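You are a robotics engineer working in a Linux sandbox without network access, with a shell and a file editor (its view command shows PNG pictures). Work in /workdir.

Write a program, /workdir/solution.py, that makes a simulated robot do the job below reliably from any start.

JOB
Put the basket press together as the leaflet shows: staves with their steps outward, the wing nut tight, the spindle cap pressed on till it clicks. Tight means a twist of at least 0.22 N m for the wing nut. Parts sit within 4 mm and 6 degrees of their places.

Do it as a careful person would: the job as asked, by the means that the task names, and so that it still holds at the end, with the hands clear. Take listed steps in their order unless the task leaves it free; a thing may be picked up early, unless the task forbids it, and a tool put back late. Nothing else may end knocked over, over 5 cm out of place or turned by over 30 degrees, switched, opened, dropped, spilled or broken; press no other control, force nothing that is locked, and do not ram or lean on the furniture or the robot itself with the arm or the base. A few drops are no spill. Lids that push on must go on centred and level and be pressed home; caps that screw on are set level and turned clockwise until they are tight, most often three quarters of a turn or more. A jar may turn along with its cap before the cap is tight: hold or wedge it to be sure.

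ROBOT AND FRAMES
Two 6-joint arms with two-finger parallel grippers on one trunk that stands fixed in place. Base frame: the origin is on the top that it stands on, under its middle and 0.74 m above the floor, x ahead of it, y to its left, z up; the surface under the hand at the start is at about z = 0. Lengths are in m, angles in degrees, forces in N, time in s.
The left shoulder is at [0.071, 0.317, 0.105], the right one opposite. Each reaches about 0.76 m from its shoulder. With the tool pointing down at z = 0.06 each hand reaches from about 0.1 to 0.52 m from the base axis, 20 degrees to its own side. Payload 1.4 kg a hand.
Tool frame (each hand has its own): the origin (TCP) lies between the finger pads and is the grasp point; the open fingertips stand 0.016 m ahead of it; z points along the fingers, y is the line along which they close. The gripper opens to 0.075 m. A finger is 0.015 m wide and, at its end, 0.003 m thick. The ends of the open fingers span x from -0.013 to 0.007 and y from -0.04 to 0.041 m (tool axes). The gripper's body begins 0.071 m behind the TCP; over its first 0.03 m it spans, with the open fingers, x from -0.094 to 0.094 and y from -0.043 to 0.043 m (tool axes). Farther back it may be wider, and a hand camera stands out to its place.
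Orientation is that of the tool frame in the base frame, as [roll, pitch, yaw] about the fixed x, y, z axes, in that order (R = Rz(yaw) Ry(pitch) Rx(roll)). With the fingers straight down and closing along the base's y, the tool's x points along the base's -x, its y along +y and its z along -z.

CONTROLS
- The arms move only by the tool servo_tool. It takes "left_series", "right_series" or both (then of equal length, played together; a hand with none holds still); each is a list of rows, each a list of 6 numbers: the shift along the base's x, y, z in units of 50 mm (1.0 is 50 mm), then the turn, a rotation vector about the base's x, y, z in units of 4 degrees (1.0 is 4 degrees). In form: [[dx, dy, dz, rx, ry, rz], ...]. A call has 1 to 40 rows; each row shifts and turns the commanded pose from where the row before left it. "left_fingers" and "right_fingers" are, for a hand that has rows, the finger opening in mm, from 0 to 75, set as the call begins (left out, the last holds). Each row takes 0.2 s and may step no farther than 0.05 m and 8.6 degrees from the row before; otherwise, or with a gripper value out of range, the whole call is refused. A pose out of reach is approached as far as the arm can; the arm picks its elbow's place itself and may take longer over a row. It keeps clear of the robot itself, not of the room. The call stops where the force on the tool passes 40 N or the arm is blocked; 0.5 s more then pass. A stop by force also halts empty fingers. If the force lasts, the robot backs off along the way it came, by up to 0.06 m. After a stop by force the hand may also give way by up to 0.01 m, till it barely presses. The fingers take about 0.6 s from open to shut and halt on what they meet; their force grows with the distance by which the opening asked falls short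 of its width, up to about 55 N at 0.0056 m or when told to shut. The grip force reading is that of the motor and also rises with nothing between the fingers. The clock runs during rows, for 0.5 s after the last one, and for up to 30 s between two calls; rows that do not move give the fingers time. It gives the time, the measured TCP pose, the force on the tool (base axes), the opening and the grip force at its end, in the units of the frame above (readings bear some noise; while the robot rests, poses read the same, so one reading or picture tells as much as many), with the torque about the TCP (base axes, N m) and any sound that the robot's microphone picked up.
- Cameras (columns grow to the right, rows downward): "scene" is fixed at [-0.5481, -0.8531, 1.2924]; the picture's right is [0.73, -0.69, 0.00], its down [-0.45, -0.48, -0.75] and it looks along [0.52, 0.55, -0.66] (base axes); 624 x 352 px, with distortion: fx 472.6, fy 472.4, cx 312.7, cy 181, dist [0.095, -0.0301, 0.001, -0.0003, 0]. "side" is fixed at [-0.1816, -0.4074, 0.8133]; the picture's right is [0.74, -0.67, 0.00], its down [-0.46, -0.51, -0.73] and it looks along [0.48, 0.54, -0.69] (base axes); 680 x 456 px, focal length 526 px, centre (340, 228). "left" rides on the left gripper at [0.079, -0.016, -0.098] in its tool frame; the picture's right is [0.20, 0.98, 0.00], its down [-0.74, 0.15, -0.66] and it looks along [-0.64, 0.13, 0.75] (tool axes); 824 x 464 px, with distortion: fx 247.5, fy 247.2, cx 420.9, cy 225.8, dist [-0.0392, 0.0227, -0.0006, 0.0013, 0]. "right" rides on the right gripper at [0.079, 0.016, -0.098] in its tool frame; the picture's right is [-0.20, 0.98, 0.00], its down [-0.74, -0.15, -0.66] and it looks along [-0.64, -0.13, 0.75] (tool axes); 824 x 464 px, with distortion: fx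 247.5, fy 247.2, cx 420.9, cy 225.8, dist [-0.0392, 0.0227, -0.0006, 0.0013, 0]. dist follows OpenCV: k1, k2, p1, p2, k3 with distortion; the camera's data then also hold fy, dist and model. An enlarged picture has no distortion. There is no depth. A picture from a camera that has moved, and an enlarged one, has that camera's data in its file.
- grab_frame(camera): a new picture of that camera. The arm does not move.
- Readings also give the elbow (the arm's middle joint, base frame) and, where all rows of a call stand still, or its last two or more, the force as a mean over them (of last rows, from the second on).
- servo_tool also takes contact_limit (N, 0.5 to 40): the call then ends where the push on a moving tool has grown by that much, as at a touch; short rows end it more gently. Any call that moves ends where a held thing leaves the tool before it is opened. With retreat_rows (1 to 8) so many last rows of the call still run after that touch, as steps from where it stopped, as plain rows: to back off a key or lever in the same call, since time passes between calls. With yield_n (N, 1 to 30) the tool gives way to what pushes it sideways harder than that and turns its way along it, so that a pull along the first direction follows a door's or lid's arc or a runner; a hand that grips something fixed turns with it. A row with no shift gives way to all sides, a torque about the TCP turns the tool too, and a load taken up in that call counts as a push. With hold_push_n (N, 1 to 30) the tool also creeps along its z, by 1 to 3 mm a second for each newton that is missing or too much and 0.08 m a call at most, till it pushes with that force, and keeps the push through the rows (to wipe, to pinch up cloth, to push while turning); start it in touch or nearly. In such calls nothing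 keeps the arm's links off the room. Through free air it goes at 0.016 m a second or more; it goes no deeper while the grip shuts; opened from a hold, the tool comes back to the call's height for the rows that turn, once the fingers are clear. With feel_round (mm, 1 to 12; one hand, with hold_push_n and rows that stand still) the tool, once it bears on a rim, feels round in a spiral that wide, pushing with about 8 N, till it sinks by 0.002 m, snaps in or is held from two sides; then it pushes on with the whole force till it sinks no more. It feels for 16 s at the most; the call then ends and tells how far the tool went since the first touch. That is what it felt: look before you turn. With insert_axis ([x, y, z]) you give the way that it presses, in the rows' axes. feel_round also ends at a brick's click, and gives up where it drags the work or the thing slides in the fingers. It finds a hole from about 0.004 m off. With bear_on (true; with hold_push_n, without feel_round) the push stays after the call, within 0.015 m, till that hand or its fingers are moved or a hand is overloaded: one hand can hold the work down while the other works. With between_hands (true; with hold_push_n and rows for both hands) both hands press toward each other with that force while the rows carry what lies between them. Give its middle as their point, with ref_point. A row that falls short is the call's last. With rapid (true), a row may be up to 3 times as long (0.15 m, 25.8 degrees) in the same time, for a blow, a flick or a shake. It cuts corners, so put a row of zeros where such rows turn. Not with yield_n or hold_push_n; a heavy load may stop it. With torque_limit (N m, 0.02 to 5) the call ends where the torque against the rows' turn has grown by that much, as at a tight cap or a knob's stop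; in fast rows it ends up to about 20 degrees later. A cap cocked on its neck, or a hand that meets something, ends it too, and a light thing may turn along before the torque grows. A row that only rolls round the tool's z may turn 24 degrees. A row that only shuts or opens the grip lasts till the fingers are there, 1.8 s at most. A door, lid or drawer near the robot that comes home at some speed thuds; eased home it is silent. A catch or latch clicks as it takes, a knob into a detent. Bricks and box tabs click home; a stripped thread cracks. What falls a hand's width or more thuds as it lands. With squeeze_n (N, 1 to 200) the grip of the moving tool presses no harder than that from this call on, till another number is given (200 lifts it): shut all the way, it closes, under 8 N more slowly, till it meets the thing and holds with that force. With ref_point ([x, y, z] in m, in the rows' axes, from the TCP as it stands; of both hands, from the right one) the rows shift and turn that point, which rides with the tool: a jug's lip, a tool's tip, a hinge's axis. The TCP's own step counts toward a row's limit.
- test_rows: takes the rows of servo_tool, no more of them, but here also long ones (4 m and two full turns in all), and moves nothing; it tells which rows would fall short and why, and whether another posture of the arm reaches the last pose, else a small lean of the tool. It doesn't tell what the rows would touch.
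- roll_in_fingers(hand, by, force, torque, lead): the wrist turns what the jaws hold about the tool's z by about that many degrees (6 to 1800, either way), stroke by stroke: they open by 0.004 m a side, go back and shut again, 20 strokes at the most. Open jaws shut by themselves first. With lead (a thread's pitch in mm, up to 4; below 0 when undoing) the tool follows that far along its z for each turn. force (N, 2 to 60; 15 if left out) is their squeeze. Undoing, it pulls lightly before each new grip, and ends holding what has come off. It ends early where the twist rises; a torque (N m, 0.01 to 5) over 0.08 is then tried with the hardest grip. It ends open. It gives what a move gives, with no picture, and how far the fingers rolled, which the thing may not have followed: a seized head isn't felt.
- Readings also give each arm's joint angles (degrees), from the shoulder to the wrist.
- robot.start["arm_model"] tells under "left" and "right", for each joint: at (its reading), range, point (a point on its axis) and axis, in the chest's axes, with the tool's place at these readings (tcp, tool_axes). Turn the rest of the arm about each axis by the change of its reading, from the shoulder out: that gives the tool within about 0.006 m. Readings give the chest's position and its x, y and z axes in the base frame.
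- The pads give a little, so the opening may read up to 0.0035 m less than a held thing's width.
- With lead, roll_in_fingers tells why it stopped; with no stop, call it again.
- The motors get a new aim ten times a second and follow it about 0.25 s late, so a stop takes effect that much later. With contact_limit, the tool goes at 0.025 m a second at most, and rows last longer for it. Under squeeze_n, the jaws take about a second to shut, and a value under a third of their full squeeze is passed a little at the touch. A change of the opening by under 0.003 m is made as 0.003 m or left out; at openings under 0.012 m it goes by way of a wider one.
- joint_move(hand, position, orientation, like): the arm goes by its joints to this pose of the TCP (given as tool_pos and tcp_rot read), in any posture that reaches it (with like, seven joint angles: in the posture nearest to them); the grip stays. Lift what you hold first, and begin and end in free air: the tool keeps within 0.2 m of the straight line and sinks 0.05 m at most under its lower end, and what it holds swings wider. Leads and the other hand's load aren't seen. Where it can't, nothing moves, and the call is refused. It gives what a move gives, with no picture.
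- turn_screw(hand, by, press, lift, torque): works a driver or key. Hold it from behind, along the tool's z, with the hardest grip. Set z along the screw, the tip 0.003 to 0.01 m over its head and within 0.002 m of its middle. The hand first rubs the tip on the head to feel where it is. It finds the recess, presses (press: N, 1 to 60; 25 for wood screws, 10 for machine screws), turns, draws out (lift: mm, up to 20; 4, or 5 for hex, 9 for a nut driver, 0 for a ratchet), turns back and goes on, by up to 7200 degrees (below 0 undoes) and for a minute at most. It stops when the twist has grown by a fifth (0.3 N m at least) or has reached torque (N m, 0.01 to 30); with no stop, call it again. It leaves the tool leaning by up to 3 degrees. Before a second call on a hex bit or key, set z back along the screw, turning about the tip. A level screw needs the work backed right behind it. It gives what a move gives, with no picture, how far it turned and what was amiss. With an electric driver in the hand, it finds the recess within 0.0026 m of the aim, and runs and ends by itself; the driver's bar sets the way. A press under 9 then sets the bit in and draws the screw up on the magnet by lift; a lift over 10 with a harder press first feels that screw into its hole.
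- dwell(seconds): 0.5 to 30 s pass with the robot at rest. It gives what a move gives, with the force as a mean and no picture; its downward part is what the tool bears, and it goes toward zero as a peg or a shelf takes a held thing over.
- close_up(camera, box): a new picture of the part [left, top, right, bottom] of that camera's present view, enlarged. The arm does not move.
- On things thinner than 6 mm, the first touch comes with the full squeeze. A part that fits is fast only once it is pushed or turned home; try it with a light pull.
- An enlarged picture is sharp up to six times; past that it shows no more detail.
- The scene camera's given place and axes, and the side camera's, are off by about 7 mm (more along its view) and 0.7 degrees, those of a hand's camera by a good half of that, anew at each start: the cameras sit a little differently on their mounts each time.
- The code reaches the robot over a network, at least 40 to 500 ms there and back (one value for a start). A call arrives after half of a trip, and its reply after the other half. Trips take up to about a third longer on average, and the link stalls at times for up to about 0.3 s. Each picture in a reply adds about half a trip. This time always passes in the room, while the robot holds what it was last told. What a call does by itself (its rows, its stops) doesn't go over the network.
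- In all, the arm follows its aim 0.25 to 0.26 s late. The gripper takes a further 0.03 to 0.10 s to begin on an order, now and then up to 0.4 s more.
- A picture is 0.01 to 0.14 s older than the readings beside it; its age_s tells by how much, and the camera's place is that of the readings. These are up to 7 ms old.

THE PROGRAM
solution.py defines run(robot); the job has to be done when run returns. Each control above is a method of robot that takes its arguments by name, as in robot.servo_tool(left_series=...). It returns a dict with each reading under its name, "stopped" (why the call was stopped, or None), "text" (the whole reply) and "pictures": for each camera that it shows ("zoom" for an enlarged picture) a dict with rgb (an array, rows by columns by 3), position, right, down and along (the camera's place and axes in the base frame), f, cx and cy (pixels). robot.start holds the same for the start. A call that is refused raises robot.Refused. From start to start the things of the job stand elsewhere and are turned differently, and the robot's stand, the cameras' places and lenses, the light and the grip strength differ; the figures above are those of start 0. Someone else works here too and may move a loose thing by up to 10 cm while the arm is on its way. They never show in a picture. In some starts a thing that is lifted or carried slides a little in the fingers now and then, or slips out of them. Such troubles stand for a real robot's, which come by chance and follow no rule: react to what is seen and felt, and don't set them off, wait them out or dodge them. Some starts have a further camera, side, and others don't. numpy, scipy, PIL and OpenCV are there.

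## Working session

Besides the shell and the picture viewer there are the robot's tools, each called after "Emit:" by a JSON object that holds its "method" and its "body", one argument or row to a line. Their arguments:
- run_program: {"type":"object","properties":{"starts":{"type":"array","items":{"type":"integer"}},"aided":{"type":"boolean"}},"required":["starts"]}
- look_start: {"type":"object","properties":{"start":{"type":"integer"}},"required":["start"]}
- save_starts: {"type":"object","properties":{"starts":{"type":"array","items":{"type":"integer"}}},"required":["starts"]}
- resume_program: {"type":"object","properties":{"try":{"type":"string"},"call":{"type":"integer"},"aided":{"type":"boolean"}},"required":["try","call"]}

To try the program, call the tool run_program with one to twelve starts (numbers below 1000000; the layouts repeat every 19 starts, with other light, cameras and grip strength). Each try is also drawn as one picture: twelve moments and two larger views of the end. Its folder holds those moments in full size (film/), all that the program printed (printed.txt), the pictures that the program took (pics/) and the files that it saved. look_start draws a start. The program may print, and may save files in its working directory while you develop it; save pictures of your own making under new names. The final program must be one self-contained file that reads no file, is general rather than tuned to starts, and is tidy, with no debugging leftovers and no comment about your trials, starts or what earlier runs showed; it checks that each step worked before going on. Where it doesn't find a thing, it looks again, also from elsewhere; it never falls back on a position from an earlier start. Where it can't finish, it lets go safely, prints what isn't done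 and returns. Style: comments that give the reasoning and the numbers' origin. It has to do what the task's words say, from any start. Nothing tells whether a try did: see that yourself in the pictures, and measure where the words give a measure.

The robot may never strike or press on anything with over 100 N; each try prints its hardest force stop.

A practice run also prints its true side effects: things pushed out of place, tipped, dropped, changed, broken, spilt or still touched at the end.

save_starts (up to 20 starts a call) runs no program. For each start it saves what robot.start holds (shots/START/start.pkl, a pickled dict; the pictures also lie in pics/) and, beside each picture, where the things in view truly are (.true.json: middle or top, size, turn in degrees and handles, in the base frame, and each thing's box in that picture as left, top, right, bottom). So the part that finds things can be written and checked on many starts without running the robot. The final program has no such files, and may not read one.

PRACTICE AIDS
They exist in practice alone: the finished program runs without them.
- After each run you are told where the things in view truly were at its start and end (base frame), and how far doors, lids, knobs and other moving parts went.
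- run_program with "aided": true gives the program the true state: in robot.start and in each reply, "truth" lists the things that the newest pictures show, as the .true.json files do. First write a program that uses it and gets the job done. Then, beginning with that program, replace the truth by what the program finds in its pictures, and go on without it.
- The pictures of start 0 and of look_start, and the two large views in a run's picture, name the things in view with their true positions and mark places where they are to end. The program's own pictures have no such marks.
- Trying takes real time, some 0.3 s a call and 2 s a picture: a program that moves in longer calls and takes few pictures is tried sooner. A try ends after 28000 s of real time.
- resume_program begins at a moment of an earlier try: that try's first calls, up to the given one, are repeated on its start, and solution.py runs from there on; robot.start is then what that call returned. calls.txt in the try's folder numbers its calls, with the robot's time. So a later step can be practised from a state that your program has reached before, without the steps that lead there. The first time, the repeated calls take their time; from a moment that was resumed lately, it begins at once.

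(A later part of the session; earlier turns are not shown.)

```bash
cd /workdir; cat src/e_search.py src/f_plan.py
```

```text
# ---------------------------------------------------------------------------
# Finding the loose things: guesses from a wide picture, proved by a close-up.
# ---------------------------------------------------------------------------

def measure(scene, arm, thing, T, doubt, swing=0, leaning=1.5):
    """Take a close look at a thing that is within doubt of pose T and swing degrees of its heading.

    Gives the pose that fits best, and the fit.
    """
    upright_or_inverted, middle, pitch = abs(T[2, 2]) > 0.95, thing.middle(T), max(doubt / 12, MM)
    has_heading = thing.period or not upright_or_inverted
    link = Link(shift(*middle), (doubt / MM, doubt / MM, 1, leaning, leaning, 20 if has_heading else 0.01))
    item = Item(thing.shape, link, Link(shift(*-middle) @ T))
    view = scene.view(arm, arm.picture(thing.outline(T), doubt + 3 * MM), None, [item], [thing])
    maps = edge_maps(view, 0.8 * pitch / MM * view.scale(middle))
    offsets = grid((-doubt, doubt), (-doubt, doubt), pitch)
    yaws = np.linspace(-swing, swing, 1 + 2 * int(bool(has_heading) * swing * DEG * thing.radius / pitch / 2))
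    scores = np.array([sweep(view, maps, thing.shape, about(middle, UP * yaw * DEG) @ T, offsets.reshape(-1, 3))
                       for yaw in yaws]).reshape(len(yaws), *offsets.shape[:2])
    starts = [shift(*middle + offsets[i, j]) @ rot_z(yaws[scores[:, i, j].argmax()] if len(yaws) > 1 else 0)
              for i, j in peaks(scores.max(0), 3, 3)]
    fit = best_fit([view], link, [link.T] + starts, (2 * pitch / MM, pitch / MM, 0.5, 0.25))
    if thing.period == 180 and upright_or_inverted and isinstance(thing, Part):
        # A round middle fits passably at any turn.
        fit = best_turn(view, item, thing.period)
    return chain_pose(item.chain), fit


def convincing(fit):
    """True fits score 0.45 to 0.8. Chance gives a large shape 0.2 and a small one up to 0.4."""
    return fit.score() > 0.32 + 18 / max(fit.seen(), 120)


def shows_all(fit, thing, eye):
    """Whether each quarter of a thing's length is borne out; a row of staves fits in part when
    it is shifted by one. The eye is given in the thing's frame."""
    points = thing.shape.edges_from(eye)[0]
    points, trace = points[~thing.shape.hides(eye, points)], fit.traces[0]
    axis = (thing.high - thing.low)[:2].argmax()
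    due, bounds = np.histogram(points[:, axis], 4)
    return (np.histogram(trace.points[:, axis], bounds, weights=trace.support)[0] >= 0.21 * due).all()


def inspect(scene, arm, part, doubt=0.012):
    """Correct a part's pose by a close look. Tells whether it is there."""
    T, fit = measure(scene, arm, part, part.T, doubt)
    print("  inspect", part.name, round(fit.score(), 2), round(fit.seen()), show(gap(part.T, T)))
    if convincing(fit):
        part.T = T
    return convincing(fit)


def showing(arm, cameras, spots):
    """For each pose of the camera, which spots it shows from near enough and steeply enough."""
    view = View(arm.lens, [Link(arm.mount)], arm.hand_items(Link(np.eye(4))))
    free = cv2.erode(free_pixels(view).astype(np.uint8), np.ones((25, 25)), borderValue=0) > 0
    rays = spots.reshape(-1, 3) - cameras[:, None, :3, 3]
    at = np.clip(view.pixels((rays @ cameras[:, :3, :3]).reshape(-1, 3)), 0, view.size - 1).astype(int)
    lengths = np.linalg.norm(rays, axis=2)
    shown = free[at[:, 1], at[:, 0]].reshape(lengths.shape) & (lengths < 0.43) & (-rays[..., 2] > 0.57 * lengths)
    return shown.reshape(len(cameras), *spots.shape[:-1])


def guesses(view, thing, attitudes, admits):
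    """The poses on the table at which a thing's edges best meet those in a wide picture.

    The function admits tells which spots of the table are to be tried.
    """
    pitch = np.clip(thing.radius / 14, 2.5 * MM, 5 * MM)
    spots, free = grid(TABLE_X, TABLE_Y, pitch), free_pixels(view)
    maps = edge_maps(view, max(0.4 * pitch / MM, 1))
    # Bare table needs no trying: there have to be edges about the spot.
    busy = cv2.GaussianBlur(maps.max(0) * free, (0, 0), 0.5 * thing.radius / MM)
    at = view.project(spots.reshape(-1, 3) + UP * thing.centre[2]).reshape(*spots.shape[:2], 2)
    tried = admits(spots) & (cv2.remap(busy, at.astype(np.float32), None, cv2.INTER_LINEAR) > 0.05)
    # Which edges show is worked out once for each tile of the table.
    tiles = spots[..., :2] // max(0.08, thing.radius) @ (1000, 1)
    scores = np.zeros((len(attitudes), *tiles.shape))
    for tile in np.unique(tiles[tried]):
        here = tried & (tiles == tile)
        middle = spots[here].mean(0)
        for k, attitude in enumerate(attitudes):
            scores[k][here] = sweep(view, maps, thing.shape, shift(*middle) @ attitude, spots[here] - middle, free)
    return [(shift(*spots[i, j]) @ attitudes[scores[:, i, j].argmax()], 2 * pitch + 4 * MM)
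            for i, j in peaks(scores.max(0), 3, 9) if scores[:, i, j].max() > 0.2 + 0.002 / thing.radius]


def spot(scene, arm, picture, thing, attitudes, admits):
    """Look for one thing in the wide picture that the arm has just taken.

    Gives the places where only a part of it seemed to show.
    """
    hints = []
    for T, doubt in guesses(scene.view(arm, picture), thing, attitudes, admits):
        T, fit = measure(scene, arm, thing, T, doubt, 7, 0.3 if abs(T[2, 2]) > 0.99 else 3)
        print("  spot", thing.name, round(fit.score(), 2), round(fit.seen()), thing.middle(T) / MM, round(yaw_of(T)), round(tilt_of(T)), convincing(fit))
        if convincing(fit):
            if shows_all(fit, thing, apply(inverse(T), (arm.T @ arm.mount)[:3, 3])):
                thing.T = upright(T) if T[2, 2] > 0.99 else T
                return []
            hints.append(thing.middle(T))
    return hints


def search(scene, things, near, radius, fallen=False):
    """Look over the table from one place after another, first within this radius of a point,
    until these things are found. The larger go first, lest a small shape be found in them."""
    spots = grid(TABLE_X, TABLE_Y, 0.02).reshape(-1, 3)

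    def around(point, reach):
        return np.exp(-(np.linalg.norm((spots - point)[:, :2], axis=1) / reach) ** 4)

    wanted, options = around(near, radius) + 0.003, []
    for arm in scene.arms:
        targets = spots[scene.random.choice(len(spots), 12000, p=wanted / wanted.sum())]
        q = scene.viewpoints(arm, targets, (0.2, 0.34), (45, 88))
        options += zip([arm] * len(q), q, showing(arm, arm.frames(q)[-1] @ arm.mount, spots))
    for look in range(min(18, len(options))):
        arm, q, shown = options.pop(np.argmax([wanted @ shown * (1 - 0.05 * np.linalg.norm(q - arm.q))
                                               for arm, q, shown in options]))
        try:
            scene.park(scene.other(arm))
            scene.travel(arm, q)
        except Trouble:
            continue
        wanted[shown] *= 0.25
        picture, camera = arm.picture(), (arm.T @ arm.mount)[None]
        print(" view", look, arm.hand, camera[0, :3, 3] / MM); keep(arm, picture)

        def admits(points):
            close = np.linalg.norm((points - near)[..., :2], axis=-1) < radius * (1.4 + 0.2 * look)
            return close & showing(arm, camera, points)[0]

        for thing in sorted(things, key=lambda thing: -thing.radius):
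            if thing.T is None:
                attitudes = thing.attitudes(5 if thing.radius > 0.1 else 10, fallen or look > 9)
                for hint in spot(scene, arm, picture, thing, attitudes, admits):
                    wanted += around(hint, 1.2 * thing.radius + 0.02)
        if all(thing.T is not None for thing in things):
            return
    raise Trouble("nowhere to be seen: " + ", ".join(thing.name for thing in things if thing.T is None))


def find_leaflet(scene):
    """Find the leaflet behind the press, so that the hands can use the room up to it."""
    leaflet = Thing("leaflet", leaflet_shape(), period=360)
    attitudes = [attitude for attitude in leaflet.attitudes(2) if attitude[0, 0] > 0.93]
    arm, middle = scene.left, scene.press.T[:3, 3]
    scene.park(scene.other(arm))
    choices = scene.viewpoints(arm, middle + (0.25, 0, 0.1), (0.4, 0.55), (12, 35))
    for q in choices[np.argsort(np.linalg.norm(choices - parked(arm, -20), axis=1))][:40:10]:
        scene.travel(arm, q)
        scene.things.remove(scene.beyond)
        picture = arm.picture(); keep(arm, picture)
        spot(scene, arm, picture, leaflet, attitudes, lambda points: points[..., 0] > middle[0] + 0.18)
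        scene.things.append(scene.beyond if leaflet.T is None else leaflet)
        if leaflet.T is not None:
            return


def find_kit(scene, parts):
    """Find the rack with its staves, and the other parts."""
    find_leaflet(scene)
    scene.rack = Thing("rack", rack_shape(SLOTS), period=180)
    scene.things += [scene.rack, *parts]
    search(scene, [scene.rack] + [part for part in parts if part.name != "stave"], scene.press.T[:3, 3], 0.42)
    for stave, slot in zip([part for part in parts if part.name == "stave"], SLOTS):
        stave.T = scene.rack.T @ slot
    scene.things.remove(scene.rack)
    scene.rack = Thing("rack", rack_shape(), scene.rack.T)
    scene.things.append(scene.rack)
    scene.floor = 0.0


def look_on_press(scene, part, likely):
    """Look from three places whether a part is in one of these poses."""
    arm = scene.left
    scene.park(scene.other(arm))
    choices = scene.viewpoints(arm, np.mean([part.middle(T) for T in likely], axis=0), (0.16, 0.28), (25, 70))
    for q in choices[:3]:
        with contextlib.suppress(Trouble):
            scene.travel(arm, q)
        T, fit = max((measure(scene, arm, part, T, 5 * MM) for T in likely),
                     key=lambda found: found[1].score() * min(found[1].seen(), 60))
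        print("  on press", part.name, round(fit.score(), 2), round(fit.seen()), T[:3, 3] / MM)
        if convincing(fit):
            part.T = T
            return


def find_again(scene, part, seats):
    """Find a part that was moved or has fallen: on or over its seats, in the rack, or on the table."""
    if part.name == "stave":
        likely = [*seats, *resting_places(scene, part)]
    else:
        likely = [shift(z=h) @ seats[0] for h in np.arange(-0.01, part.entry - part.seat + 0.005, 0.005)]
    likely = [T for T in likely if np.linalg.norm((T[:3, 3] - part.last)[:2]) < 0.09]
    for arm in scene.arms:
        scene.park(arm)
    scene.floor = UNSEEN
    try:
        if likely:
            look_on_press(scene, part, likely)
        if part.T is None:
            search(scene, [part], part.last, 0.13, True)
    finally:
        scene.floor = 0.0


# ---------------------------------------------------------------------------
# Choosing an arm and a grip that serve both to pick a part up and to set it down.
# ---------------------------------------------------------------------------

class Grip:
    """The tool's pose in a part's frame, and the width between the pads."""

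    def __init__(self, T, width):
        self.T, self.width = T, width


def grips(width, leans, heights, at=0.0, azimuths=(0,)):
    """Grips that close along a part's y, over x = at, with the pads' ends at these heights (all mm).

    With a positive lean the tool points toward the part's +x and has its camera underneath.
    """
    found = []
    for lean in leans:
        T = rot_y(180 - lean)
        lowest = apply(T, np.array([(6, 0, 15), (-7.5, 0, 15)]) * MM)[:, 2].min()
        pad = apply(T, (0, 0, 8 * MM))
        found += [Grip(rot_z(azimuth) @ shift(at * MM * np.sign(lean) - pad[0], 0, height * MM - lowest) @ T,
                       width * MM) for height in heights for azimuth in azimuths]
    return found


class Part(Thing):
    """A loose part of the kit."""

    def __init__(self, name, shape, period, seat, grips, falls=(), righting=(), entry=SPINDLE_TOP, play=1.5):
        super().__init__(name, shape, None, period, falls)
        self.last = None            # where to begin looking if it goes missing
        self.seat = seat * MM       # the height of its foot once it is in place
        self.grips = grips
        self.righting = righting    # further grips, to stand it up again after a fall
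        self.entry = entry * MM     # the height at which its foot first meets the press
        self.play = play * MM       # how far off it may be lined up there


def kit():
    """The parts in the leaflet's order."""
    steep, slanted = (-45, -35, -25, -15, 0, 15, 25, 35, 45), (-60, -45, 45, 60)
    lug = (-45, -35, 35, 40, 45, 50)
    return [
        Part("drain plate", plate_shape(38, 3, 12, 22, 6.7), 0, DISH_FLOOR,
             grips(24, (-50, -46, -42, -38, -34, 45, 50, 54), (6, 10)), (), grips(24, (-20, 0, 25), (6,))),
        *(Part("stave", stave_shape(), 360, DISH_FLOOR,
               grips(8.6, (10, 15, 20, 25, 30, 36), (76,), azimuths=(90, -90)),
               [rot_y(-90), rot_y(96), rot_x(90), rot_x(-90)],
               grips(31, slanted, (55,), -4, (0, 180)) + grips(8.6, slanted, (72,), azimuths=(90, -90)),
               SOCKET_TOP, 1.0) for _ in range(8)),
        Part("wide hoop", hoop_shape(57.5, 60.3, 80.5), 180, 68, grips(10, lug, (2,), -73)),
        Part("narrow hoop", hoop_shape(53, 55.8, 76.4), 180, 104, grips(10, lug, (2,), -69)),
        Part("press plate", plate_shape(40, 9, 12.9, 88, 7.5), 0, 58, grips(25.6, (-55, -45, 35, 45, 55, 65), (64, 72)),
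             [rot_y(109)], grips(25.6, (-85, -70, 75, 85), (56,))),
        Part("thrust collar", ring_shape(17, 10, 6.7), 0, 146, grips(34, steep, (1.5,)), [rot_y(90)]),
        Part("wing nut", nut_shape(), 180, 166.5, grips(25, steep, (3,)),
             [rot_y(19) @ rot_x(90), rot_y(-19) @ rot_x(90), rot_x(180)],
             grips(57.3, (-135, *slanted, 135), (9,), azimuths=(90,))),
        Part("spindle cap", cap_shape(), 0, 178.5, grips(18, (15, 20, 25, 30), (7,)), [rot_y(90), rot_y(180)],
             grips(18, (-135, *slanted, 135), (3,), -3), play=0.5)]


# A carry that is more strained than this is not tried.
HOPELESS = 15
# What it counts to put a part down on the way and take it afresh.
REGRIP = 4


def strain(scene, arm, poses, heights, opening, skip):
    """How awkward it is to hold the tool at these heights over each pose: about 1 with room to
    spare, and without bound toward a joint's limit or a collision."""
    poses = np.array([shift(z=h) for h in heights]) @ np.reshape(poses, (-1, 1, 4, 4))
    q = arm.solve(poses)
    room = arm.room(q).reshape(poses.shape[:2])
    clear = np.zeros(room.shape)
    # A hand that points upward has no place on a table.
    reached = (room > 1).all(1) & (poses[:, 0, 2, 2] < 0)
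    if reached.any():
        clear[reached] = scene.clearance(arm, q.reshape(*room.shape, 6)[reached].reshape(-1, 6),
                                         min(opening, 0.075), skip, True).reshape(-1, len(heights))
    again = sum(np.linalg.norm(q - failed, axis=1) < 30 * DEG for which, failed in scene.shunned if which is arm)
    return (4 / np.maximum(room - 1, 1e-3) + 3 / np.maximum(clear / MM - 0.5, 1e-3)
            + 4 * (again + np.zeros(len(q))).reshape(room.shape))


def pick_strain(scene, arm, part, poses, width, gone=()):
    return strain(scene, arm, poses, (0, 0.012), width + 0.014, [part, *gone]).max(1)


def place_strain(scene, arm, part, poses, width, seat):
    """The same for going down to a seat, and how far above it the hand has to let go."""
    top = max(part.entry - seat[2, 3], 0) + 0.008
    heights = np.linspace(0, top, 2 + int(top / 0.01))
    steps = strain(scene, arm, poses, heights, width + 0.006, [part])
    # A height costs the worst that is met on the way down to it, and the drop that is left.
    cost = np.maximum.accumulate(steps[:, ::-1], 1)[:, ::-1]
    cost[:, 1:] += np.where(heights < top - 0.08, 2 + heights / 0.02, np.inf)[1:]
    return cost.min(1), heights[cost.argmin(1)]


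class Plan:
    """One carry: the arm, its grip on the part, and the part's poses at either end."""

    def __init__(self, strain, arm, part, grip, source, goal, drop=0.0, final=True):
        self.strain, self.arm, self.part, self.grip = strain, arm, part, grip
        self.source, self.goal, self.drop = source, goal, drop
        self.final = final  # whether the goal is on the press


def on_press(scene, T):
    return np.linalg.norm((T - scene.press.T)[:2, 3]) < 0.06 and T[2, 3] > 0.025


def resting_places(scene, part, fallen=False):
    """Poses in which the part could be put down: free slots of the rack, or bare spots of the table."""
    others = scene.placed(part)
    if part.name == "stave":
        return np.array([T for T in scene.rack.T @ SLOTS
                         if all(np.linalg.norm((T - other.T)[:3, 3]) > 0.02 for other in others)])
    spots = grid((0.12, 0.5), (-0.3, 0.56), 0.03).reshape(-1, 3)
    for thing in others:
        spots = spots[thing.shape.distance(apply(inverse(thing.T), spots + UP * 3 * MM)) > part.radius + 0.022]
    # Spots before the press are within reach of both arms.
    spots = spots[np.argsort(np.linalg.norm(spots - scene.press.T[:3, 3] * (0.6, 0.4, 0), axis=1))]
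    upright_ones = part.attitudes(30)
    return np.array([shift(*p) @ attitude for p in spots[:60:2] for attitude in upright_ones]
                    + [shift(*p) @ attitude for p in spots[:60:15] if fallen
                       for attitude in part.attitudes(30, True)[len(upright_ones):]])


def plan_carry(scene, part, seats):
    """The least strained way to take a part to its seat, which it may enter in any of these poses.

    Where no grip serves well at both ends, this is the first leg, to a place where it is taken afresh.
    """
    fallen, sources = tilt_of(part.T) > 30, part.T @ part.turns()
    holds = [(arm, grip) for arm in scene.arms for grip in [*part.grips, *part.righting]]
    picks = np.array([place_strain(scene, arm, part, sources @ grip.T, grip.width, part.T)[0]
                      if on_press(scene, part.T) else pick_strain(scene, arm, part, sources @ grip.T, grip.width)
                      for arm, grip in holds])
    places, drops = np.full((2, len(holds), len(seats)), np.inf)
    for k, (arm, grip) in enumerate(holds):
        if grip in part.grips:
            places[k], drops[k] = place_strain(scene, arm, part, seats @ grip.T, grip.width, seats[0])
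    # For each hold, the strain that is still to come once the part is in the hand.
    onward, stands = places.min(1), resting_places(scene, part, fallen)
    if (picks.min(1) + onward).min() > REGRIP + 3 and len(stands):
        poses = stands[:, None] @ part.turns()
        there = np.array([pick_strain(scene, arm, part, poses @ grip.T, grip.width)
                          for arm, grip in holds]).reshape(len(holds), *poses.shape[:2])
        for _ in range(3 if fallen else 1):
            by_way = there.min(2) + (there.min(2) + onward[:, None]).min(0) + REGRIP * (2 - stands[:, 2, 2])
            onward = np.minimum(onward, by_way.min(1))
    k = (picks.min(1) + onward).argmin()
    (arm, grip), i = holds[k], picks[k].argmin()
    if max(picks[k, i], onward[k] / 3) > HOPELESS:
        raise Trouble(f"no hand can take the {part.name} to its seat")
    if onward[k] == places[k].min():
        j = places[k].argmin()
        return Plan(picks[k, i] + onward[k], arm, part, grip, sources[i], seats[j], drops[k, j])
    j = by_way[k].argmin()
    return Plan(picks[k, i] + onward[k], arm, part, grip, sources[i], poses[j, there[k, j].argmin()], final=False)


def plan_stave(scene, staves, seats):
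    """The next stave to carry, such that each of the others still has a socket that suits it."""
    arm, holds = scene.left, np.array([grip.T for grip in staves[0].grips])
    width = staves[0].grips[0].width
    standing = [stave for stave in staves if tilt_of(stave.T) < 30]
    plans = []
    if standing:
        now, later = (np.array([pick_strain(scene, arm, stave, upright(stave.T) @ holds, width, gone)
                                for stave in standing]) for gone in ((), standing))
        places = np.array([place_strain(scene, arm, staves[0], seat @ holds, width, seat)[0] for seat in seats])
        best = np.minimum((later[:, None] + places).min(2), 2 * HOPELESS)
        for i, j in zip(*linear_sum_assignment(best)):
            k, stave = (now[i] + places[j]).argmin(), standing[i]
            plan = Plan(now[i, k] + places[j, k], arm, stave, stave.grips[k], upright(stave.T), seats[j])
            if plan.strain < HOPELESS:
                plans.append((plan.strain - 0.9 * best[i, j], plan))
    return min(plans, key=lambda pair: pair[0])[1] if plans else plan_carry(scene, staves[0], np.array(seats))
```

```bash
cd /workdir; cat src/g_handle.py src/h_fasten.py src/i_job.py
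```

```text
# ---------------------------------------------------------------------------
# Picking up and setting down.
# ---------------------------------------------------------------------------

def nearest_turn(part, T, like):
    """Of the poses that look the same as T, the one whose heading is nearest to that of like."""
    angle = yaw_of(inverse(T) @ like)
    return T @ rot_z(angle - wrap(angle, part.period) if part.period else angle)


def take_hold(scene, plan):
    """Close the fingers on a resting part by the planned grip. Gives the tool's pose."""
    arm, part, grip = plan.arm, plan.part, plan.grip
    opening, part.last = min(grip.width + 0.016, 0.075), part.middle()
    scene.park(scene.other(arm))
    if abs(arm.opening - opening) > 3 * MM:
        arm.grip(opening)
    way = scene.way_out(arm, plan.source @ grip.T, 0.008)
    # This posture counts as one that failed until the fingers are about the part.
    scene.shunned.append((arm, arm.solve(way[0])[0]))
    scene.travel(arm, arm.solve(way[-1])[0])
    if not inspect(scene, arm, part):
        part.T = None
        raise Trouble(f"the {part.name} is not where it was")
    seen = nearest_turn(part, part.T, plan.source)
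    heading = rot_z(yaw_of(seen @ inverse(plan.source))) @ plan.source
    goal = pose(heading[:3, :3], seen[:3, 3]) @ grip.T
    way = [goal @ inverse(way[0]) @ T for T in way[::-1]]
    if arm.room(arm.solve(way)).min() < -2 or not arm.allows(arm.solve(way)):
        raise Trouble(f"the {arm.hand} arm cannot get down to the {part.name}")
    arm.settle(way[0], 3 * MM, arm.line(way[0]))
    stopped = arm.settle(goal, 1.2 * MM, way)
    if not stopped:
        scene.shunned.pop()
        arm.grip(0)
    print("  gripped", part.name, round(arm.opening / MM, 1), show(gap(goal, arm.T)))
    # The pads give, so the opening reads up to 3.5 mm less than the width.
    if stopped or not -4 * MM < arm.opening - grip.width < 3 * MM:
        part.T = None
        arm.grip(opening)
        arm.follow(way[::-1])
        raise Trouble(f"the fingers did not close on the {part.name}: {stopped or 'the width is wrong'}")
    arm.held, part.T = (part, inverse(grip.T)), None
    return goal


def lift(scene, arm, T):
    """Raise the load from tool pose T into the open; off the spindle it goes straight up."""
    part, held = arm.held
    straight = part.entry + 5 * MM - (T @ held)[2, 3] if on_press(scene, T @ held) else 0
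    way = scene.way_out(arm, T, max(straight, 0.02))
    stopped = arm.settle(way[-1], 8 * MM, way)
    if stopped:
        raise Trouble(f"the {part.name} does not lift: {stopped}")


def look_at_load(scene, arm, also=np.zeros((0, 3))):
    """Find how the part sits in the fingers, from a close-up that also takes in these points."""
    part, held = arm.held
    load = Link(held, (3, 3, 3, 4, 4, 4 if part.period else 0.01))
    picture = arm.picture(np.vstack([part.outline(arm.T @ held), also]), 0.012)
    view = scene.view(arm, picture, None, [Item(part.shape, Link(arm.T), load)])
    # A part can slide and swing only in the plane of the pads.
    slides = grid((-0.015, 0.015), (-0.015, 0.015), MM)[..., (0, 2, 1)]
    swings = [about((0, 0, 8 * MM), (0, angle * DEG, 0)) @ held for angle in np.arange(-9, 10, 1.5)]
    maps = edge_maps(view, 0.7 * view.scale(part.middle(arm.T @ held)))
    scores = np.array([sweep(view, maps, part.shape, arm.T @ T, slides.reshape(-1, 3) @ arm.T[:3, :3].T)
                       for T in swings]).reshape(len(swings), *slides.shape[:2])
    starts = [shift(*slides[i, j]) @ swings[scores[:, i, j].argmax()] for i, j in peaks(scores.max(0), 3, 3)]
    fit = best_fit([view], load, [held] + starts)
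    print("  load", round(fit.score(), 2), show(load.offset()))
    # True fits score 0.5 to 0.8.
    if fit.score() < 0.44:
        raise Trouble(f"the {part.name} cannot be made out in the fingers")
    arm.held = (part, load.T)
    return picture


def look_at_press(scene, arm, close_up):
    """The change that takes true poses to those that the arm's model needs hereabouts.

    Where the close-up shows too little of the press, a wider picture is taken.
    """
    part, held = arm.held
    for wide in (False, True):
        hand = Link(arm.T, (1.5, 1.5, 2, 0.6, 0.6, 0.4))
        items = [Item(part.shape, hand, Link(held), fitted=False, margin=MM), Item(scene.press.shape, Link(scene.press.T))]
        view = scene.view(arm, arm.picture(scene.press.outline()) if wide else close_up, hand, items, [scene.press])
        offsets = grid((-0.006, 0.006), (-0.006, 0.006), 0.75 * MM) @ chain_pose(view.chain)[:3, :3].T
        maps = edge_maps(view, 0.6 * view.scale(scene.press.middle()))
        scores = sweep(view, maps, scene.press.shape, scene.press.T, offsets.reshape(-1, 3))
        starts = [shift(*-offsets[i, j]) @ arm.T for i, j in peaks(scores.reshape(offsets.shape[:2]), 2, 3)]
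        fit = best_fit([view], hand, [arm.T] + starts)
        print("  press", round(fit.score(), 2), round(fit.seen()), show(hand.offset()))
        if fit.score() > 0.4 and fit.seen() > 30:
            return arm.T @ inverse(hand.T)
    return np.eye(4)


def line_up(scene, arm, target):
    """Hold the part at the target pose, looking and correcting in turn. Gives the tool's pose for it."""
    part = arm.held[0]
    below = apply(target, [(x, y, -0.025) for x in (-0.02, 0.02) for y in (-0.02, 0.02)])
    for _ in range(5):
        change = look_at_press(scene, arm, look_at_load(scene, arm, below))
        now = inverse(change) @ arm.T @ arm.held[1]
        goal = change @ nearest_turn(part, target, now) @ inverse(arm.held[1])
        error = gap(now, nearest_turn(part, target, now))
        print("  error", show(error))
        if np.linalg.norm(error[:2]) < part.play and abs(error[2]) < 2 * MM and np.linalg.norm(error[3:]) < DEG:
            return goal
        way = scene.way_out(arm, goal)[::-1] if np.linalg.norm(error[:3]) > 0.012 else [goal]
        arm.settle(goal, 1.2 * MM, arm.line(way[0]) + way[1:])
    if np.linalg.norm(error[:3]) + 0.06 * np.linalg.norm(error[3:]) > 5 * MM:
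        raise Trouble(f"the {part.name} cannot be lined up")
    return goal


def foot_height(arm):
    return (arm.T @ arm.held[1])[2, 3]


def dab(arm, T):
    """Lift a part that has caught at pose T and set it on again, ever farther around, till it sinks.

    Gives the shift at which it did, or None. Dragged sideways, it would stick and swing in the fingers.
    """
    caught = foot_height(arm)
    for radius, count in ((0, 1), (1.3 * MM, 6), (2.6 * MM, 9)):
        for angle in np.arange(count) * 2 * math.pi / count:
            aside = shift(radius * math.cos(angle), radius * math.sin(angle))
            poses = [shift(z=h * MM) @ aside @ T for h in (3, 3, 3, 3, 2, 1, 0, 0, 0, 0, 0)]
            arm.press(poses, (0, 0, 0, 0, 0, 0, 1, 2, 3, 3, 3), np.r_[np.ones(10) * 1.2, 0])
            print("  dab", aside[:2, 3] / MM, show(gap(T @ arm.held[1], arm.T @ arm.held[1])), arm.force)
            if caught - foot_height(arm) > 2.2 * MM:
                return aside
    return None


def lower(arm, top, depth, push):
    """Go down from pose top, shaking so that nothing sticks. Tells how much of the depth is left."""
    done, usual_lag, start = 0.0, 0.0, (top @ arm.held[1])[2, 3]
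    while done < depth + push + usual_lag - 0.5 * MM:
        # The command never gets far ahead, so a part that catches is pressed with a few newtons only.
        depths = np.minimum(done + np.minimum(np.arange(1, 8), 4) * 2 * MM, depth + push + usual_lag)
        if arm.follow([shift(z=-d) @ top for d in depths], np.r_[np.ones(6) * 1.2, 0]):
            break
        done, sunk = depths[-1], start - foot_height(arm)
        print("  down", round(done / MM, 1), show(gap(shift(z=-done) @ top @ arm.held[1], arm.T @ arm.held[1])), arm.force)
        if sunk > depth - 2.5 * MM:
            continue
        if done - sunk < usual_lag + 3 * MM:
            usual_lag = (usual_lag + done - sunk) / 2
            continue
        aside = dab(arm, shift(z=-sunk - usual_lag) @ top)
        if aside is None:
            break
        top, done = aside @ top, start - foot_height(arm) + usual_lag
    return depth - start + foot_height(arm)


def release(scene, arm, part, place):
    """Let go of a part that should now be at this place, and look at it on the way up."""
    arm.held, part.T, part.last = None, place, place[:3, 3]
    arm.follow([arm.T] * 3, np.r_[1, 1, 0])
    arm.grip(arm.opening + 0.01)
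    way = scene.way_out(arm, arm.T, 0.016)
    arm.follow(way[:6], 1.0)
    found = inspect(scene, arm, part, 4 * MM)
    if way[6:]:
        arm.follow(way[6:])
    if not (found or inspect(scene, arm, part)):
        part.T = None
    print("  released", part.name, None if part.T is None else show(gap(place, part.T)))


def insert(scene, plan):
    """Carry the part over its seat and lower it, starting afresh from just above wherever it catches."""
    arm, part = plan.arm, plan.part
    height = part.entry + 3 * MM - plan.goal[2, 3]
    way = scene.way_out(arm, shift(z=height) @ plan.goal @ inverse(arm.held[1]))
    scene.travel(arm, arm.solve(way[-1])[0])
    top, depth = None, height - plan.drop
    for _ in range(4):
        top = line_up(scene, arm, shift(z=height) @ plan.goal) if top is None else top
        left = lower(arm, top, depth, 0 if plan.drop else 4 * MM)
        print("  left", round(left / MM, 1))
        if left < 3 * MM:
            return
        # Once the part is on its way, what it sits on guides it better than the camera can.
        entered = height - plan.drop - left > 0.012
        top = shift(z=6 * MM) @ arm.T if entered else top
        arm.follow(arm.line(top) + [top] * 3, 1.0)
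        top, depth = (top, left + 6 * MM) if entered else (None, height - plan.drop)
    raise Trouble(f"the {part.name} does not go down to its seat")


def set_down(scene, arm, place):
    """Put the held part down on the table, or into the rack."""
    above = shift(z=0.02) @ place
    scene.travel(arm, arm.solve(scene.way_out(arm, above @ inverse(arm.held[1]))[-1])[0])
    with contextlib.suppress(Trouble):
        look_at_load(scene, arm)
    way = scene.way_out(arm, above @ inverse(arm.held[1]))[::-1]
    arm.settle(way[-1], 1.5 * MM, arm.line(way[0]) + way[1:])
    lower(arm, way[-1], 0.02, 2 * MM)
    release(scene, arm, arm.held[0], place)


def put_aside(scene, arm):
    """Put down the part that the hand should hold, if it is still there."""
    part, held = arm.held
    arm.held, part.last = None, arm.T[:3, 3]
    arm.grip(0)
    # The thinnest grip, on a stave, reads 7 mm.
    if arm.opening > 4 * MM:
        arm.held = (part, held)
        lift(scene, arm, arm.T)
        places = (resting_places(scene, part, True)[:, None] @ part.turns()).reshape(-1, 4, 4)
        costs = pick_strain(scene, arm, part, places @ inverse(held), arm.opening) - REGRIP * places[:, 2, 2]
        set_down(scene, arm, places[costs.argmin()])


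def free_hand(scene, arm):
    """Leave the hand empty and drawn back, whatever it was doing."""
    for _ in range(2):
        with contextlib.suppress(Trouble):
            if arm.held:
                put_aside(scene, arm)
    if arm.held:
        # It cannot be carried anywhere, so it is lowered onto whatever lies below.
        arm.follow(arm.line(shift(z=-foot_height(arm)) @ arm.T), contact_limit=6)
        arm.held = None
    if scene.clearance(arm, arm.q)[0] < 0.02:
        arm.grip(arm.opening + 0.01)
        arm.follow(scene.way_out(arm, arm.T, 0.008))
    scene.park(arm)


# ---------------------------------------------------------------------------
# The wing nut and the cap.
# ---------------------------------------------------------------------------

# The wrist cannot stand upright over the spindle, so the leaning hand circles it.
HEADINGS = np.arange(0, 360, 5)


def circling_strain(scene, arm, nut, grip, openings):
    """The strain of holding the nut by this grip, at each heading about the spindle."""
    poses = shift(*nut.T[:3, 3]) @ spins(2, HEADINGS * DEG) @ grip.T
    return np.max([strain(scene, arm, poses, (0,), opening, [nut])[:, 0] for opening in openings], axis=0)


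def worst_ahead(costs, degrees):
    """For each heading, the worst cost met on turning clockwise so far."""
    return np.max([np.roll(costs, k) for k in range(degrees // 5 + 1)], axis=0)


def wind(arm, nut, degrees, step, limit):
    """Turn the gripped nut clockwise in steps, until the twist passes the limit (N m).

    Gives the degrees turned and the twists that were read.
    """
    top, done, twists = shift(z=-1.5 * MM) @ arm.T, 0, []
    while done < degrees and not (twists and twists[-1] > limit):
        angles = np.minimum(done + step * np.array([0.5, 1, 1, 1]), degrees)
        if arm.follow([about(nut.T[:3, 3], -UP * a * DEG) @ top for a in angles], np.r_[1, 1, 1, 0]):
            raise Trouble("the hand was stopped while turning the wing nut")
        done = angles[-1]
        twists.append(arm.torque[2] + np.cross(arm.T[:3, 3] - nut.T[:3, 3], arm.force)[2])
    arm.follow([arm.T] * 3, np.r_[1, 1, 0])
    print("  wind", round(done), np.array(twists), round(arm.opening / MM, 1))
    return done, twists


def run_down(scene, nut):
    """Spin the nut down till it meets the collar, by quarter turns: by its hub and its wing tips in turn."""
    options = [(worst_ahead(circling_strain(scene, arm, nut, grip, (0.025, 0.075)), 110), arm, grip)
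               for arm in scene.arms for grip in grips(25, (35, 40, 45), (7,))]
    costs, arm, grip = min(options, key=lambda option: option[0].min())
    if costs.min() > HOPELESS:
        raise Trouble("no hand can circle the wing nut")
    last = HEADINGS[costs.argmin()] - 105
    hold = lambda heading: shift(*nut.T[:3, 3]) @ rot_z(heading) @ grip.T
    next_heading = lambda: last + 12 + (yaw_of(nut.T) - last - 12) % 90
    scene.park(scene.other(arm))
    # Wide open, the fingers pass round the wings with 9 mm to spare.
    arm.grip(0.075)
    heading, idle = next_heading(), [0.08]
    way = scene.way_out(arm, hold(heading), 0.008)[::-1]
    scene.travel(arm, arm.solve(way[0])[0])
    arm.follow(way)
    # The thread is some 10 mm long with a pitch of 1.5 mm: 27 quarter turns.
    for _ in range(36):
        if not inspect(scene, arm, nut, 5 * MM):
            raise Trouble("the wing nut is not on the spindle")
        first = heading + wrap(yaw_of(nut.T) - heading, 90)
        first = first if abs(first - heading) < 8 else next_heading()
        arm.settle(hold(first), 1.5 * MM, [hold(h) for h in np.linspace(heading, first, 1 + int(abs(first - heading) / 5))])
        arm.grip(0)
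        # Wing tips slip from the pads at some 0.5 N m, so this grip ends at the first resistance.
        limit = np.median(idle) + 0.2
        turned, twists = wind(arm, nut, first - last, 10, limit)
        arm.grip(0.075)
        nut.T, idle = nut.T @ rot_z(-turned), idle + twists
        if twists[-1] > limit:
            break
        heading = next_heading()
        arm.follow([hold(h) for h in np.linspace(last, heading, 16)])
    inspect(scene, arm, nut, 5 * MM)
    arm.follow(scene.way_out(arm, arm.T, 0.008))
    return np.median(idle)


def tighten(scene, nut, idle):
    """Twist the nut well past the 0.22 N m that is asked for, since the twist is only reckoned
    from the motors. Tells whether it stood that."""
    # By the hub, the wings catch on the fingers once the hand is 25 degrees ahead of the nut.
    # The wing tips serve where no arm can reach round to that, but they slip at 0.7 N m.
    ways = [(25, skew, 36 + skew, 0.55, abs(skew + 10) / 50) for skew in (-20, -10, 0, 10, 20)]
    ways.append((57.3, 90, 18, 0.42, 4))
    plans = []
    for arm in scene.arms:
        for lean in (35, 45, 55):
            for width, skew, degrees, twist, dislike in ways:
                grip = grips(width, (lean,), (5 if width < 50 else 7,), azimuths=(skew,))[0]
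                costs = worst_ahead(circling_strain(scene, arm, nut, grip, (grip.width, grip.width + 0.016)), degrees)
                for source in upright(nut.T) @ nut.turns():
                    cost = costs[round(yaw_of(source) / 5) % len(HEADINGS)] + dislike
                    plans.append((Plan(cost, arm, nut, grip, source, source), degrees, idle + twist))
    plan, degrees, limit = min(plans, key=lambda option: option[0].strain)
    if plan.strain > 2 * HOPELESS:
        raise Trouble("no hand can take the wing nut")
    arm = plan.arm
    nut.T, arm.held = take_hold(scene, plan) @ arm.held[1], None
    turned, twists = wind(arm, nut, degrees, 1.5, limit)
    release(scene, arm, nut, nut.T @ rot_z(-min(turned, 5)))
    return max(twists) > limit


def screw_nut(scene, nut):
    """One go at screwing the nut down. Tells whether it is tight."""
    if nut.T is None:
        find_again(scene, nut, seats_for(scene, nut)[:1])
    stood = tighten(scene, nut, run_down(scene, nut))
    print("  nut", stood, None if nut.T is None else show(gap(scene.press.T, nut.T)))
    # Down on the collar its foot is at 156 mm; a twist from higher up is a jam.
    return stood and nut.T is not None and nut.T[2, 3] < 0.161


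def press_home(arm):
    """Push the held part straight down, harder and harder, till it clicks."""
    T, force, clicked = arm.T, 0, lambda: "snap" in arm.heard or "click" in arm.heard
    # Push fits take up to 25 N; the robot stops by itself at 40.
    while not clicked() and force < 38 and arm.force[2] < 32:
        force += 3
        if arm.press([T] * 4, force, np.r_[1, 1, 1, 0]):
            break
        print("  push", force, arm.force, clicked())
    arm.press([T] * 8, np.linspace(force, 0, 8), 0)
    if not clicked():
        raise Trouble(f"the {arm.held[0].name} does not click")


# ---------------------------------------------------------------------------
# The job.
# ---------------------------------------------------------------------------

def seats_for(scene, part):
    """All poses in which a part of this kind is in its place."""
    if part.name == "stave":
        turns = spins(2, np.arange(0, 360, 45) * DEG) @ shift(SOCKET_CIRCLE * MM)
    else:
        # The leaflet shows the hoops' lugs square to the spout; all else goes on at any turn.
        turns = spins(2, np.arange(90, 450, 180 if "hoop" in part.name else 7.5) * DEG)
    return scene.press.T @ shift(z=part.seat) @ turns


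def sits_at(part, seat):
    """Whether a part was seen in this seat. The spindle or socket holds it sideways to a
    millimetre, so across the table the test only has to allow for the sighting's error."""
    error = np.abs(gap(seat, nearest_turn(part, part.T, seat)))
    return error[:2].max() < 6 * MM and error[2] < 4 * MM and error[3:].max() < 4 * DEG


def seat_next(scene, parts):
    """Make one carry toward putting these like parts in place. Tells whether all are there."""
    seats = seats_for(scene, parts[0])
    for part in parts:
        if part.T is None:
            find_again(scene, part, seats)
    is_cap = parts[0].name == "spindle cap"
    loose = [part for part in parts if not any(sits_at(part, seat) for seat in seats)
             or is_cap and not scene.clicked]
    if not loose:
        return True
    if len(parts) > 1:
        plan = plan_stave(scene, loose, [seat for seat in seats if not any(sits_at(p, seat) for p in parts)])
    else:
        plan = plan_carry(scene, parts[0], seats)
    tell(plan)
    arm, plan.arm.heard = plan.arm, ""
    lift(scene, arm, take_hold(scene, plan))
    if not plan.final:
        set_down(scene, arm, plan.goal)
        return False
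    insert(scene, plan)
    if is_cap:
        press_home(arm)
        scene.clicked = True
    release(scene, arm, plan.part, plan.goal)
    return False


def persist(scene, step, what, rounds):
    """Repeat a step till it tells that it is done. After a mishap it begins again with free hands."""
    for _ in range(rounds):
        try:
            if step(scene, what):
                return
        except Trouble as trouble:
            print("Beginning again, since", trouble)
            for arm in sorted(scene.arms, key=lambda arm: scene.clearance(arm, arm.q)[0]):
                free_hand(scene, arm)
    raise Trouble(f"it did not work in {rounds} rounds")


def steps_of(parts):
    """The leaflet's steps: what each is called, its function, what it works on, and its rounds."""
    steps = []
    for name in dict.fromkeys(part.name for part in parts):
        alike = [part for part in parts if part.name == name]
        steps.append((f"fitting the {name}" + "s" * (len(alike) > 1), seat_next, alike, len(alike) + 10))
        if name == "wing nut":
            steps.append(("tightening the wing nut", screw_nut, alike[0], 6))
    return steps


def run(robot):
    scene, parts = Scene(robot), kit()
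    steps = steps_of(parts)
    try:
        find_press(scene)
        find_kit(scene, parts)
        while steps:
            persist(scene, *steps[0][1:])
            steps.pop(0)
    except Trouble as trouble:
        print(f"Stopping, since {trouble}. Not done:", ", ".join(step[0] for step in steps))
    for arm in scene.arms:
        try:
            free_hand(scene, arm)
        except Trouble as trouble:
            print(f"The {arm.hand} hand is not drawn back, since {trouble}")
    if not steps:
        print("The press is put together.")
```

```bash
cd /workdir; cat dev/dbg.py dev/mk.sh dev/e17.py dev/f11.py dev/f7.py dev/off.py
```

```text
# ===== dev harness =====
import pickle, time, os
np.set_printoptions(precision=2, suppress=True, linewidth=170)
def show(d): return np.r_[d[:3]/MM, d[3:]/DEG]
class Log:
    def __init__(s, robot, n=0):
        s.r=robot; s.start=robot.start; s.Refused=robot.Refused; s.n=n; s.t=0
    def __getattr__(s, name):
        if name.startswith('__'): raise AttributeError(name)
        def f(**k):
            r=getattr(s.r,name)(**k); s.n+=1; s.t=r.get('time_s',s.t); s.last=r
            if r.get('stopped'): print(f'  [{s.n}] stopped:',r['stopped'])
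            for line in r['text'].split('\n'):
                if not line.startswith(('left_','right_','time_s','chest','left joints','right joints','stops so far','stopped in')) and name not in('grab_frame','close_up','test_rows') and line.strip() and 'truth' not in line: print(f'  [{s.n}] text:',line[:300])
            return r
        return f
def draw(view, fit=None):
    im=view.picture['rgb'][:,:,::-1].copy()
    for t in view.traces():
        t.search(4); t.match(max(.8,.3*t.scale()))
        for u,s in zip(t.at,t.support): cv2.circle(im,tuple(int(x) for x in u*16),12,(0,255,0) if s>.2 else(255,0,255),-1,cv2.LINE_AA,4)
    return im
NO=[0]
def snap(view,label):
    im=draw(view); cv2.putText(im,label,(5,18),0,.55,(0,255,255),2); NO[0]+=1
    cv2.imwrite(f'v{LOG.n:04d}_{NO[0]:03d}.jpg',im,[cv2.IMWRITE_JPEG_QUALITY,88])
_best=best_fit
def best_fit(views,link,starts,widths=(2,1,.5,.25)):
    f=_best(views,link,starts,widths)
    for v in views: snap(v,f'{LOG.n} score {f.score():.2f} seen {f.seen():.0f}')
    return f
def truth(robot):
    th={}
    for t in robot.start['truth']: th.setdefault(t['name'],[]).append(t)
    return th
def _enc(o):
    return o
def save(scene,name):
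    for a in scene.arms: a.reply=None
    import copyreg,io
    class P(pickle.Pickler):
        def persistent_id(s,o):
            if o is scene.robot: return 'robot'
            if isinstance(o,type) and globals().get(o.__name__) is o: return 'cls:'+o.__name__
    P(open(f'state_{name}_{LOG.n}.pkl','wb')).dump(scene);print('saved',name,LOG.n)
def load(path,robot):
    class U(pickle.Unpickler):
        def persistent_load(s,k): return robot if k=='robot' else globals()[k[4:]]
    return U(open(path,'rb')).load()
def seed(scene,robot):
    th={}
    for t in robot.start['truth']: th[(t['name'],tuple(t['centre']))]=t
    W=scene.press.T@shift(-.35,-.15);print('gauge',W[:2,3]/MM,yaw_of(W))
    parts=scene.parts=kit();S=[t for t in th.values() if t['name']=='beech stave'];c=np.mean([t['centre'] for t in S],0)
    for p in parts:
        if p.name=='stave':
            t=S.pop();a=t['yaw']+90;p.T=W@shift(*t['centre'][:2],.006)@rot_z(a)@shift(-4.25*MM)
        else:
            t=[t for t in th.values() if t['name']==p.name][0];p.T=W@shift(*t['centre'][:2])@rot_z(t['yaw'])
    scene.rack=Thing('rack',rack_shape(),W@shift(*c[:2])@rot_z(a+90));scene.things+=parts+[scene.rack]
    scene.things.remove(scene.beyond);scene.floor=0
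    wall=Shape();wall.prism(*([(0,y,0),(96,y,265),(190,y,0)] for y in(-350,300)));scene.things.append(Thing('leaflet',wall,shift(.55,.15)))
def lean(G): return -math.degrees(math.asin(np.clip(G[2,0],-1,1)))
def tell(p): print(f'[{LOG.n} {LOG.t:.0f}s] plan',p.part.name,p.arm.hand,'lean',round(lean(p.grip.T)),'strain',round(p.strain,1),'drop',round(p.drop/MM),'yaws',round(yaw_of(p.source)),round(yaw_of(p.goal)),'' if p.final else f'STAGE {p.goal[:3,3]/MM} tilt {tilt_of(p.goal):.0f}',f'cpu {time.process_time():.0f}')
def _tinit(s,*a):
    Exception.__init__(s,*a);print(f'  [{LOG.n}] TROUBLE',*a)
Trouble.__init__=_tinit
def keep(arm,picture): pickle.dump((arm.hand,arm.reading,arm.opening,picture),open(f'wide_{LOG.n}.pkl','wb'))
def refresh(scene):
    for t in scene.things:
        if not isinstance(t,Part): t.__init__(t.name,press_shape() if t.name=='press' else t.shape,t.T,t.period)
    for p,n in zip(scene.parts,kit()):
        T,last=p.T,getattr(p,'last',None);p.__dict__.update(n.__dict__);p.T=T;p.last=last
    scene.__dict__.setdefault('shunned',[]);scene.__dict__.setdefault('clicked',False)
    for a in scene.arms: a.heard='';a.linkage.limits[0,2]=20*DEG
def resume(robot,path):
    global LOG
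    LOG=robot=Log(robot,int(path.split('_')[-1][:-4]));scene=load('/workdir/runs/'+path,robot);refresh(scene);return scene

import traceback,sys
NOTES=[]
def _tinit(s,*a):
    Exception.__init__(s,*a);print(f'  [{LOG.n}] TROUBLE',*a);NOTES.append(f'{LOG.n}:'+str(a[0])[4:48])
Trouble.__init__=_tinit
_seat_next=seat_next
def seat_next(scene,parts):
    save(scene,parts[0].name.replace(' ',''));return _seat_next(scene,parts)
_screw=screw_nut
def screw_nut(scene,nut):
    save(scene,'screw');return _screw(scene,nut)
_kit=find_kit
def find_kit(scene,parts):
    scene.parts=parts;save(scene,'cal');_kit(scene,parts)
def finish(): print('\n'*700,f'{LOG.t:.0f}s cpu {time.process_time():.0f}',NOTES[:8])
def go_on(scene,first=0):
    for s in steps_of(scene.parts)[first:]: persist(scene,*s[1:])
    for a in scene.arms: free_hand(scene,a)
_run=run
def guarded(f):
    def run(robot):
        try: f(robot)
        except Exception as e: traceback.print_exc(file=sys.stdout);NOTES.append('EXC '+repr(e)[:80])
        finish()
    return run
@guarded
def run(robot):
    global LOG
    LOG=Log(robot);_run(LOG)
#!/bin/bash
# usage: mk.sh [tail.py]  -> builds /workdir/dev/core.py (no tail) and solution.py (with tail)
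cd /workdir; cat src/*.py > dev/core.py; cat dev/core.py "$@" > solution.py
@guarded
def run(robot):
    global LOG
    LOG=robot=Log(robot);scene=Scene(robot);parts=kit();find_press(scene)
    try: find_kit(scene,parts)
    finally:
        save(scene,'kit');W=scene.press.T@shift(-.35,-.15)
        for t in scene.things[3:]:
            if t.T is not None: print('FOUND',t.name,apply(inverse(W),t.middle())/MM,round(yaw_of(inverse(W)@t.T),1))
from f7 import *
core.show=show
for run in sys.argv[1:]:
    sc,W=wide(run);sc.things=[t for t in sc.things if t.name in('press','arm stand','camera mast')];P=sc.press.T[:3,3]
    for w in W[:6]:
        arm=at(sc,w);cam=(arm.T@arm.mount)[None];v=sc.view(arm,w[3]);t0=time.time()
        if cam[0,2,2]>-.62:
            L=Thing('leaflet',leaflet_shape(),period=360);arm.picture=lambda *a,**k:w[3]
            spot(sc,arm,w[3],L,[a for a in L.attitudes(2) if a[0,0]>.93],lambda p:p[...,0]>P[0]+.18);print(run,L.T is not None,time.time()-t0)
from off import *
def wide(run):
    sc=load(glob.glob(f'/workdir/runs/{run}/state_kit*')[0]);out=[]
    for f in sorted(glob.glob(f'/workdir/runs/{run}/wide_*'),key=lambda f:int(f.split('_')[-1][:-4])): out.append(pickle.load(open(f,'rb')))
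    return sc,out
def at(sc,w):
    arm=getattr(sc,w[0]);arm.reading=w[1];arm.opening=w[2];return arm
if __name__=='__main__':
    ims=[]
    for run in('030_start11','030_start16'):
        sc,W=wide(run)
        for w in W[:2]: ims.append(w[3]['rgb'][:,:,::-1])
    mont(ims,2,.85)
import sys,pickle,glob,os,time
sys.path.insert(0,'/workdir/dev')
import core
from core import *
np.set_printoptions(precision=2,suppress=True,linewidth=170)
def show(d): return np.r_[d[:3]/MM,d[3:]/DEG]
class Fake: pass
def load(path,robot=None):
    robot=robot or Fake()
    class U(pickle.Unpickler):
        def persistent_load(s,k): return robot if k=='robot' else getattr(core,k[4:])
    return U(open(path,'rb')).load()
def draw(view):
    im=view.picture['rgb'][:,:,::-1].copy()
    for t in view.traces():
        t.search(4); t.match(max(.8,.3*t.scale()))
        for u,s in zip(t.at,t.support): cv2.circle(im,tuple(int(x) for x in u*16),12,(0,255,0) if s>.2 else(255,0,255),-1,cv2.LINE_AA,4)
    return im
def mont(ims,cols,sc=1,path='/workdir/pics/m.png'):
    ims=[cv2.resize(i,None,fx=sc,fy=sc,interpolation=cv2.INTER_AREA) for i in ims]
    H=max(i.shape[0] for i in ims);W=max(i.shape[1] for i in ims);rows=(len(ims)+cols-1)//cols
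    M=np.zeros((H*rows,W*cols,3),np.uint8)
    for k,i in enumerate(ims):M[k//cols*H:k//cols*H+i.shape[0],k%cols*W:k%cols*W+i.shape[1]]=i
    cv2.imwrite(path,M)
from scipy.spatial import cKDTree
def dimfit(views,items,fn,P,free,widths=(1,.7,.5,.35,.25,.2,.2),sd=1.5):
    p0=dict(P)
    for w in widths:
        s=fn(**P)
        for it in items: it.shape=s
        f=Fit(views,(w,));n=6*len(f.slots);N=n+len(free);H=np.zeros((N,N));b=np.zeros(N)
        for link,k in f.slots.items(): H[6*k:6*k+6,6*k:6*k+6]=link.weight;b[6*k:6*k+6]=-link.weight@link.offset()
        pert={}
        for j,k in enumerate(free):
            H[n+j,n+j]=sd**-2;b[n+j]=-(P[k]-p0[k])/sd**2;Q=dict(P);Q[k]+=1e-4;pert[k]=fn(**Q)
        for t in f.traces:
            away,trust=t.match(t.sigma);ww=trust*np.minimum(t.length,5)/20/t.sigma**2
            J=np.zeros((len(away),N));J[:,:n]=t.rows(f.slots);T=chain_pose(t.item.chain);eye=apply(inverse(T),chain_pose(t.view.chain)[:3,3])
            if t.item in items:
                base=t.item.shape.edges_from(eye)[0];idx=cKDTree(base).query(t.points)[1];g=t.gradient()@T[:3,:3]
                for j,k in enumerate(free):
                    q=pert[k].edges_from(eye)[0]
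                    if len(q)==len(base): J[:,n+j]=(g*(q-base)[idx]).sum(1)/1e-4
            H+=J.T@(J*ww[:,None]);b+=J.T@(ww*away)
        C=np.linalg.inv(H);d=C@b
        for link,k in f.slots.items(): link.T=link.T@pose(turn(d[6*k+3:6*k+6]),d[6*k:6*k+3])
        for j,k in enumerate(free): P[k]+=d[n+j]
    s=fn(**P)
    for it in items: it.shape=s
    print(', '.join(f'{k}={P[k]:.2f}({math.sqrt(C[n+j,n+j]):.2f})' for j,k in enumerate(free)))
    return Fit(views,(.2,))
import json
def pic(path):
    p=json.load(open(path[:-4]+'.json'));p['rgb']=cv2.imread(path)[:,:,::-1].copy();return p
def at_picture(arm,p,opening=None):
    """put the arm where it stood for this picture (zoom pictures look along other axes)"""
    arm.picture=lambda *a,**k:p
```

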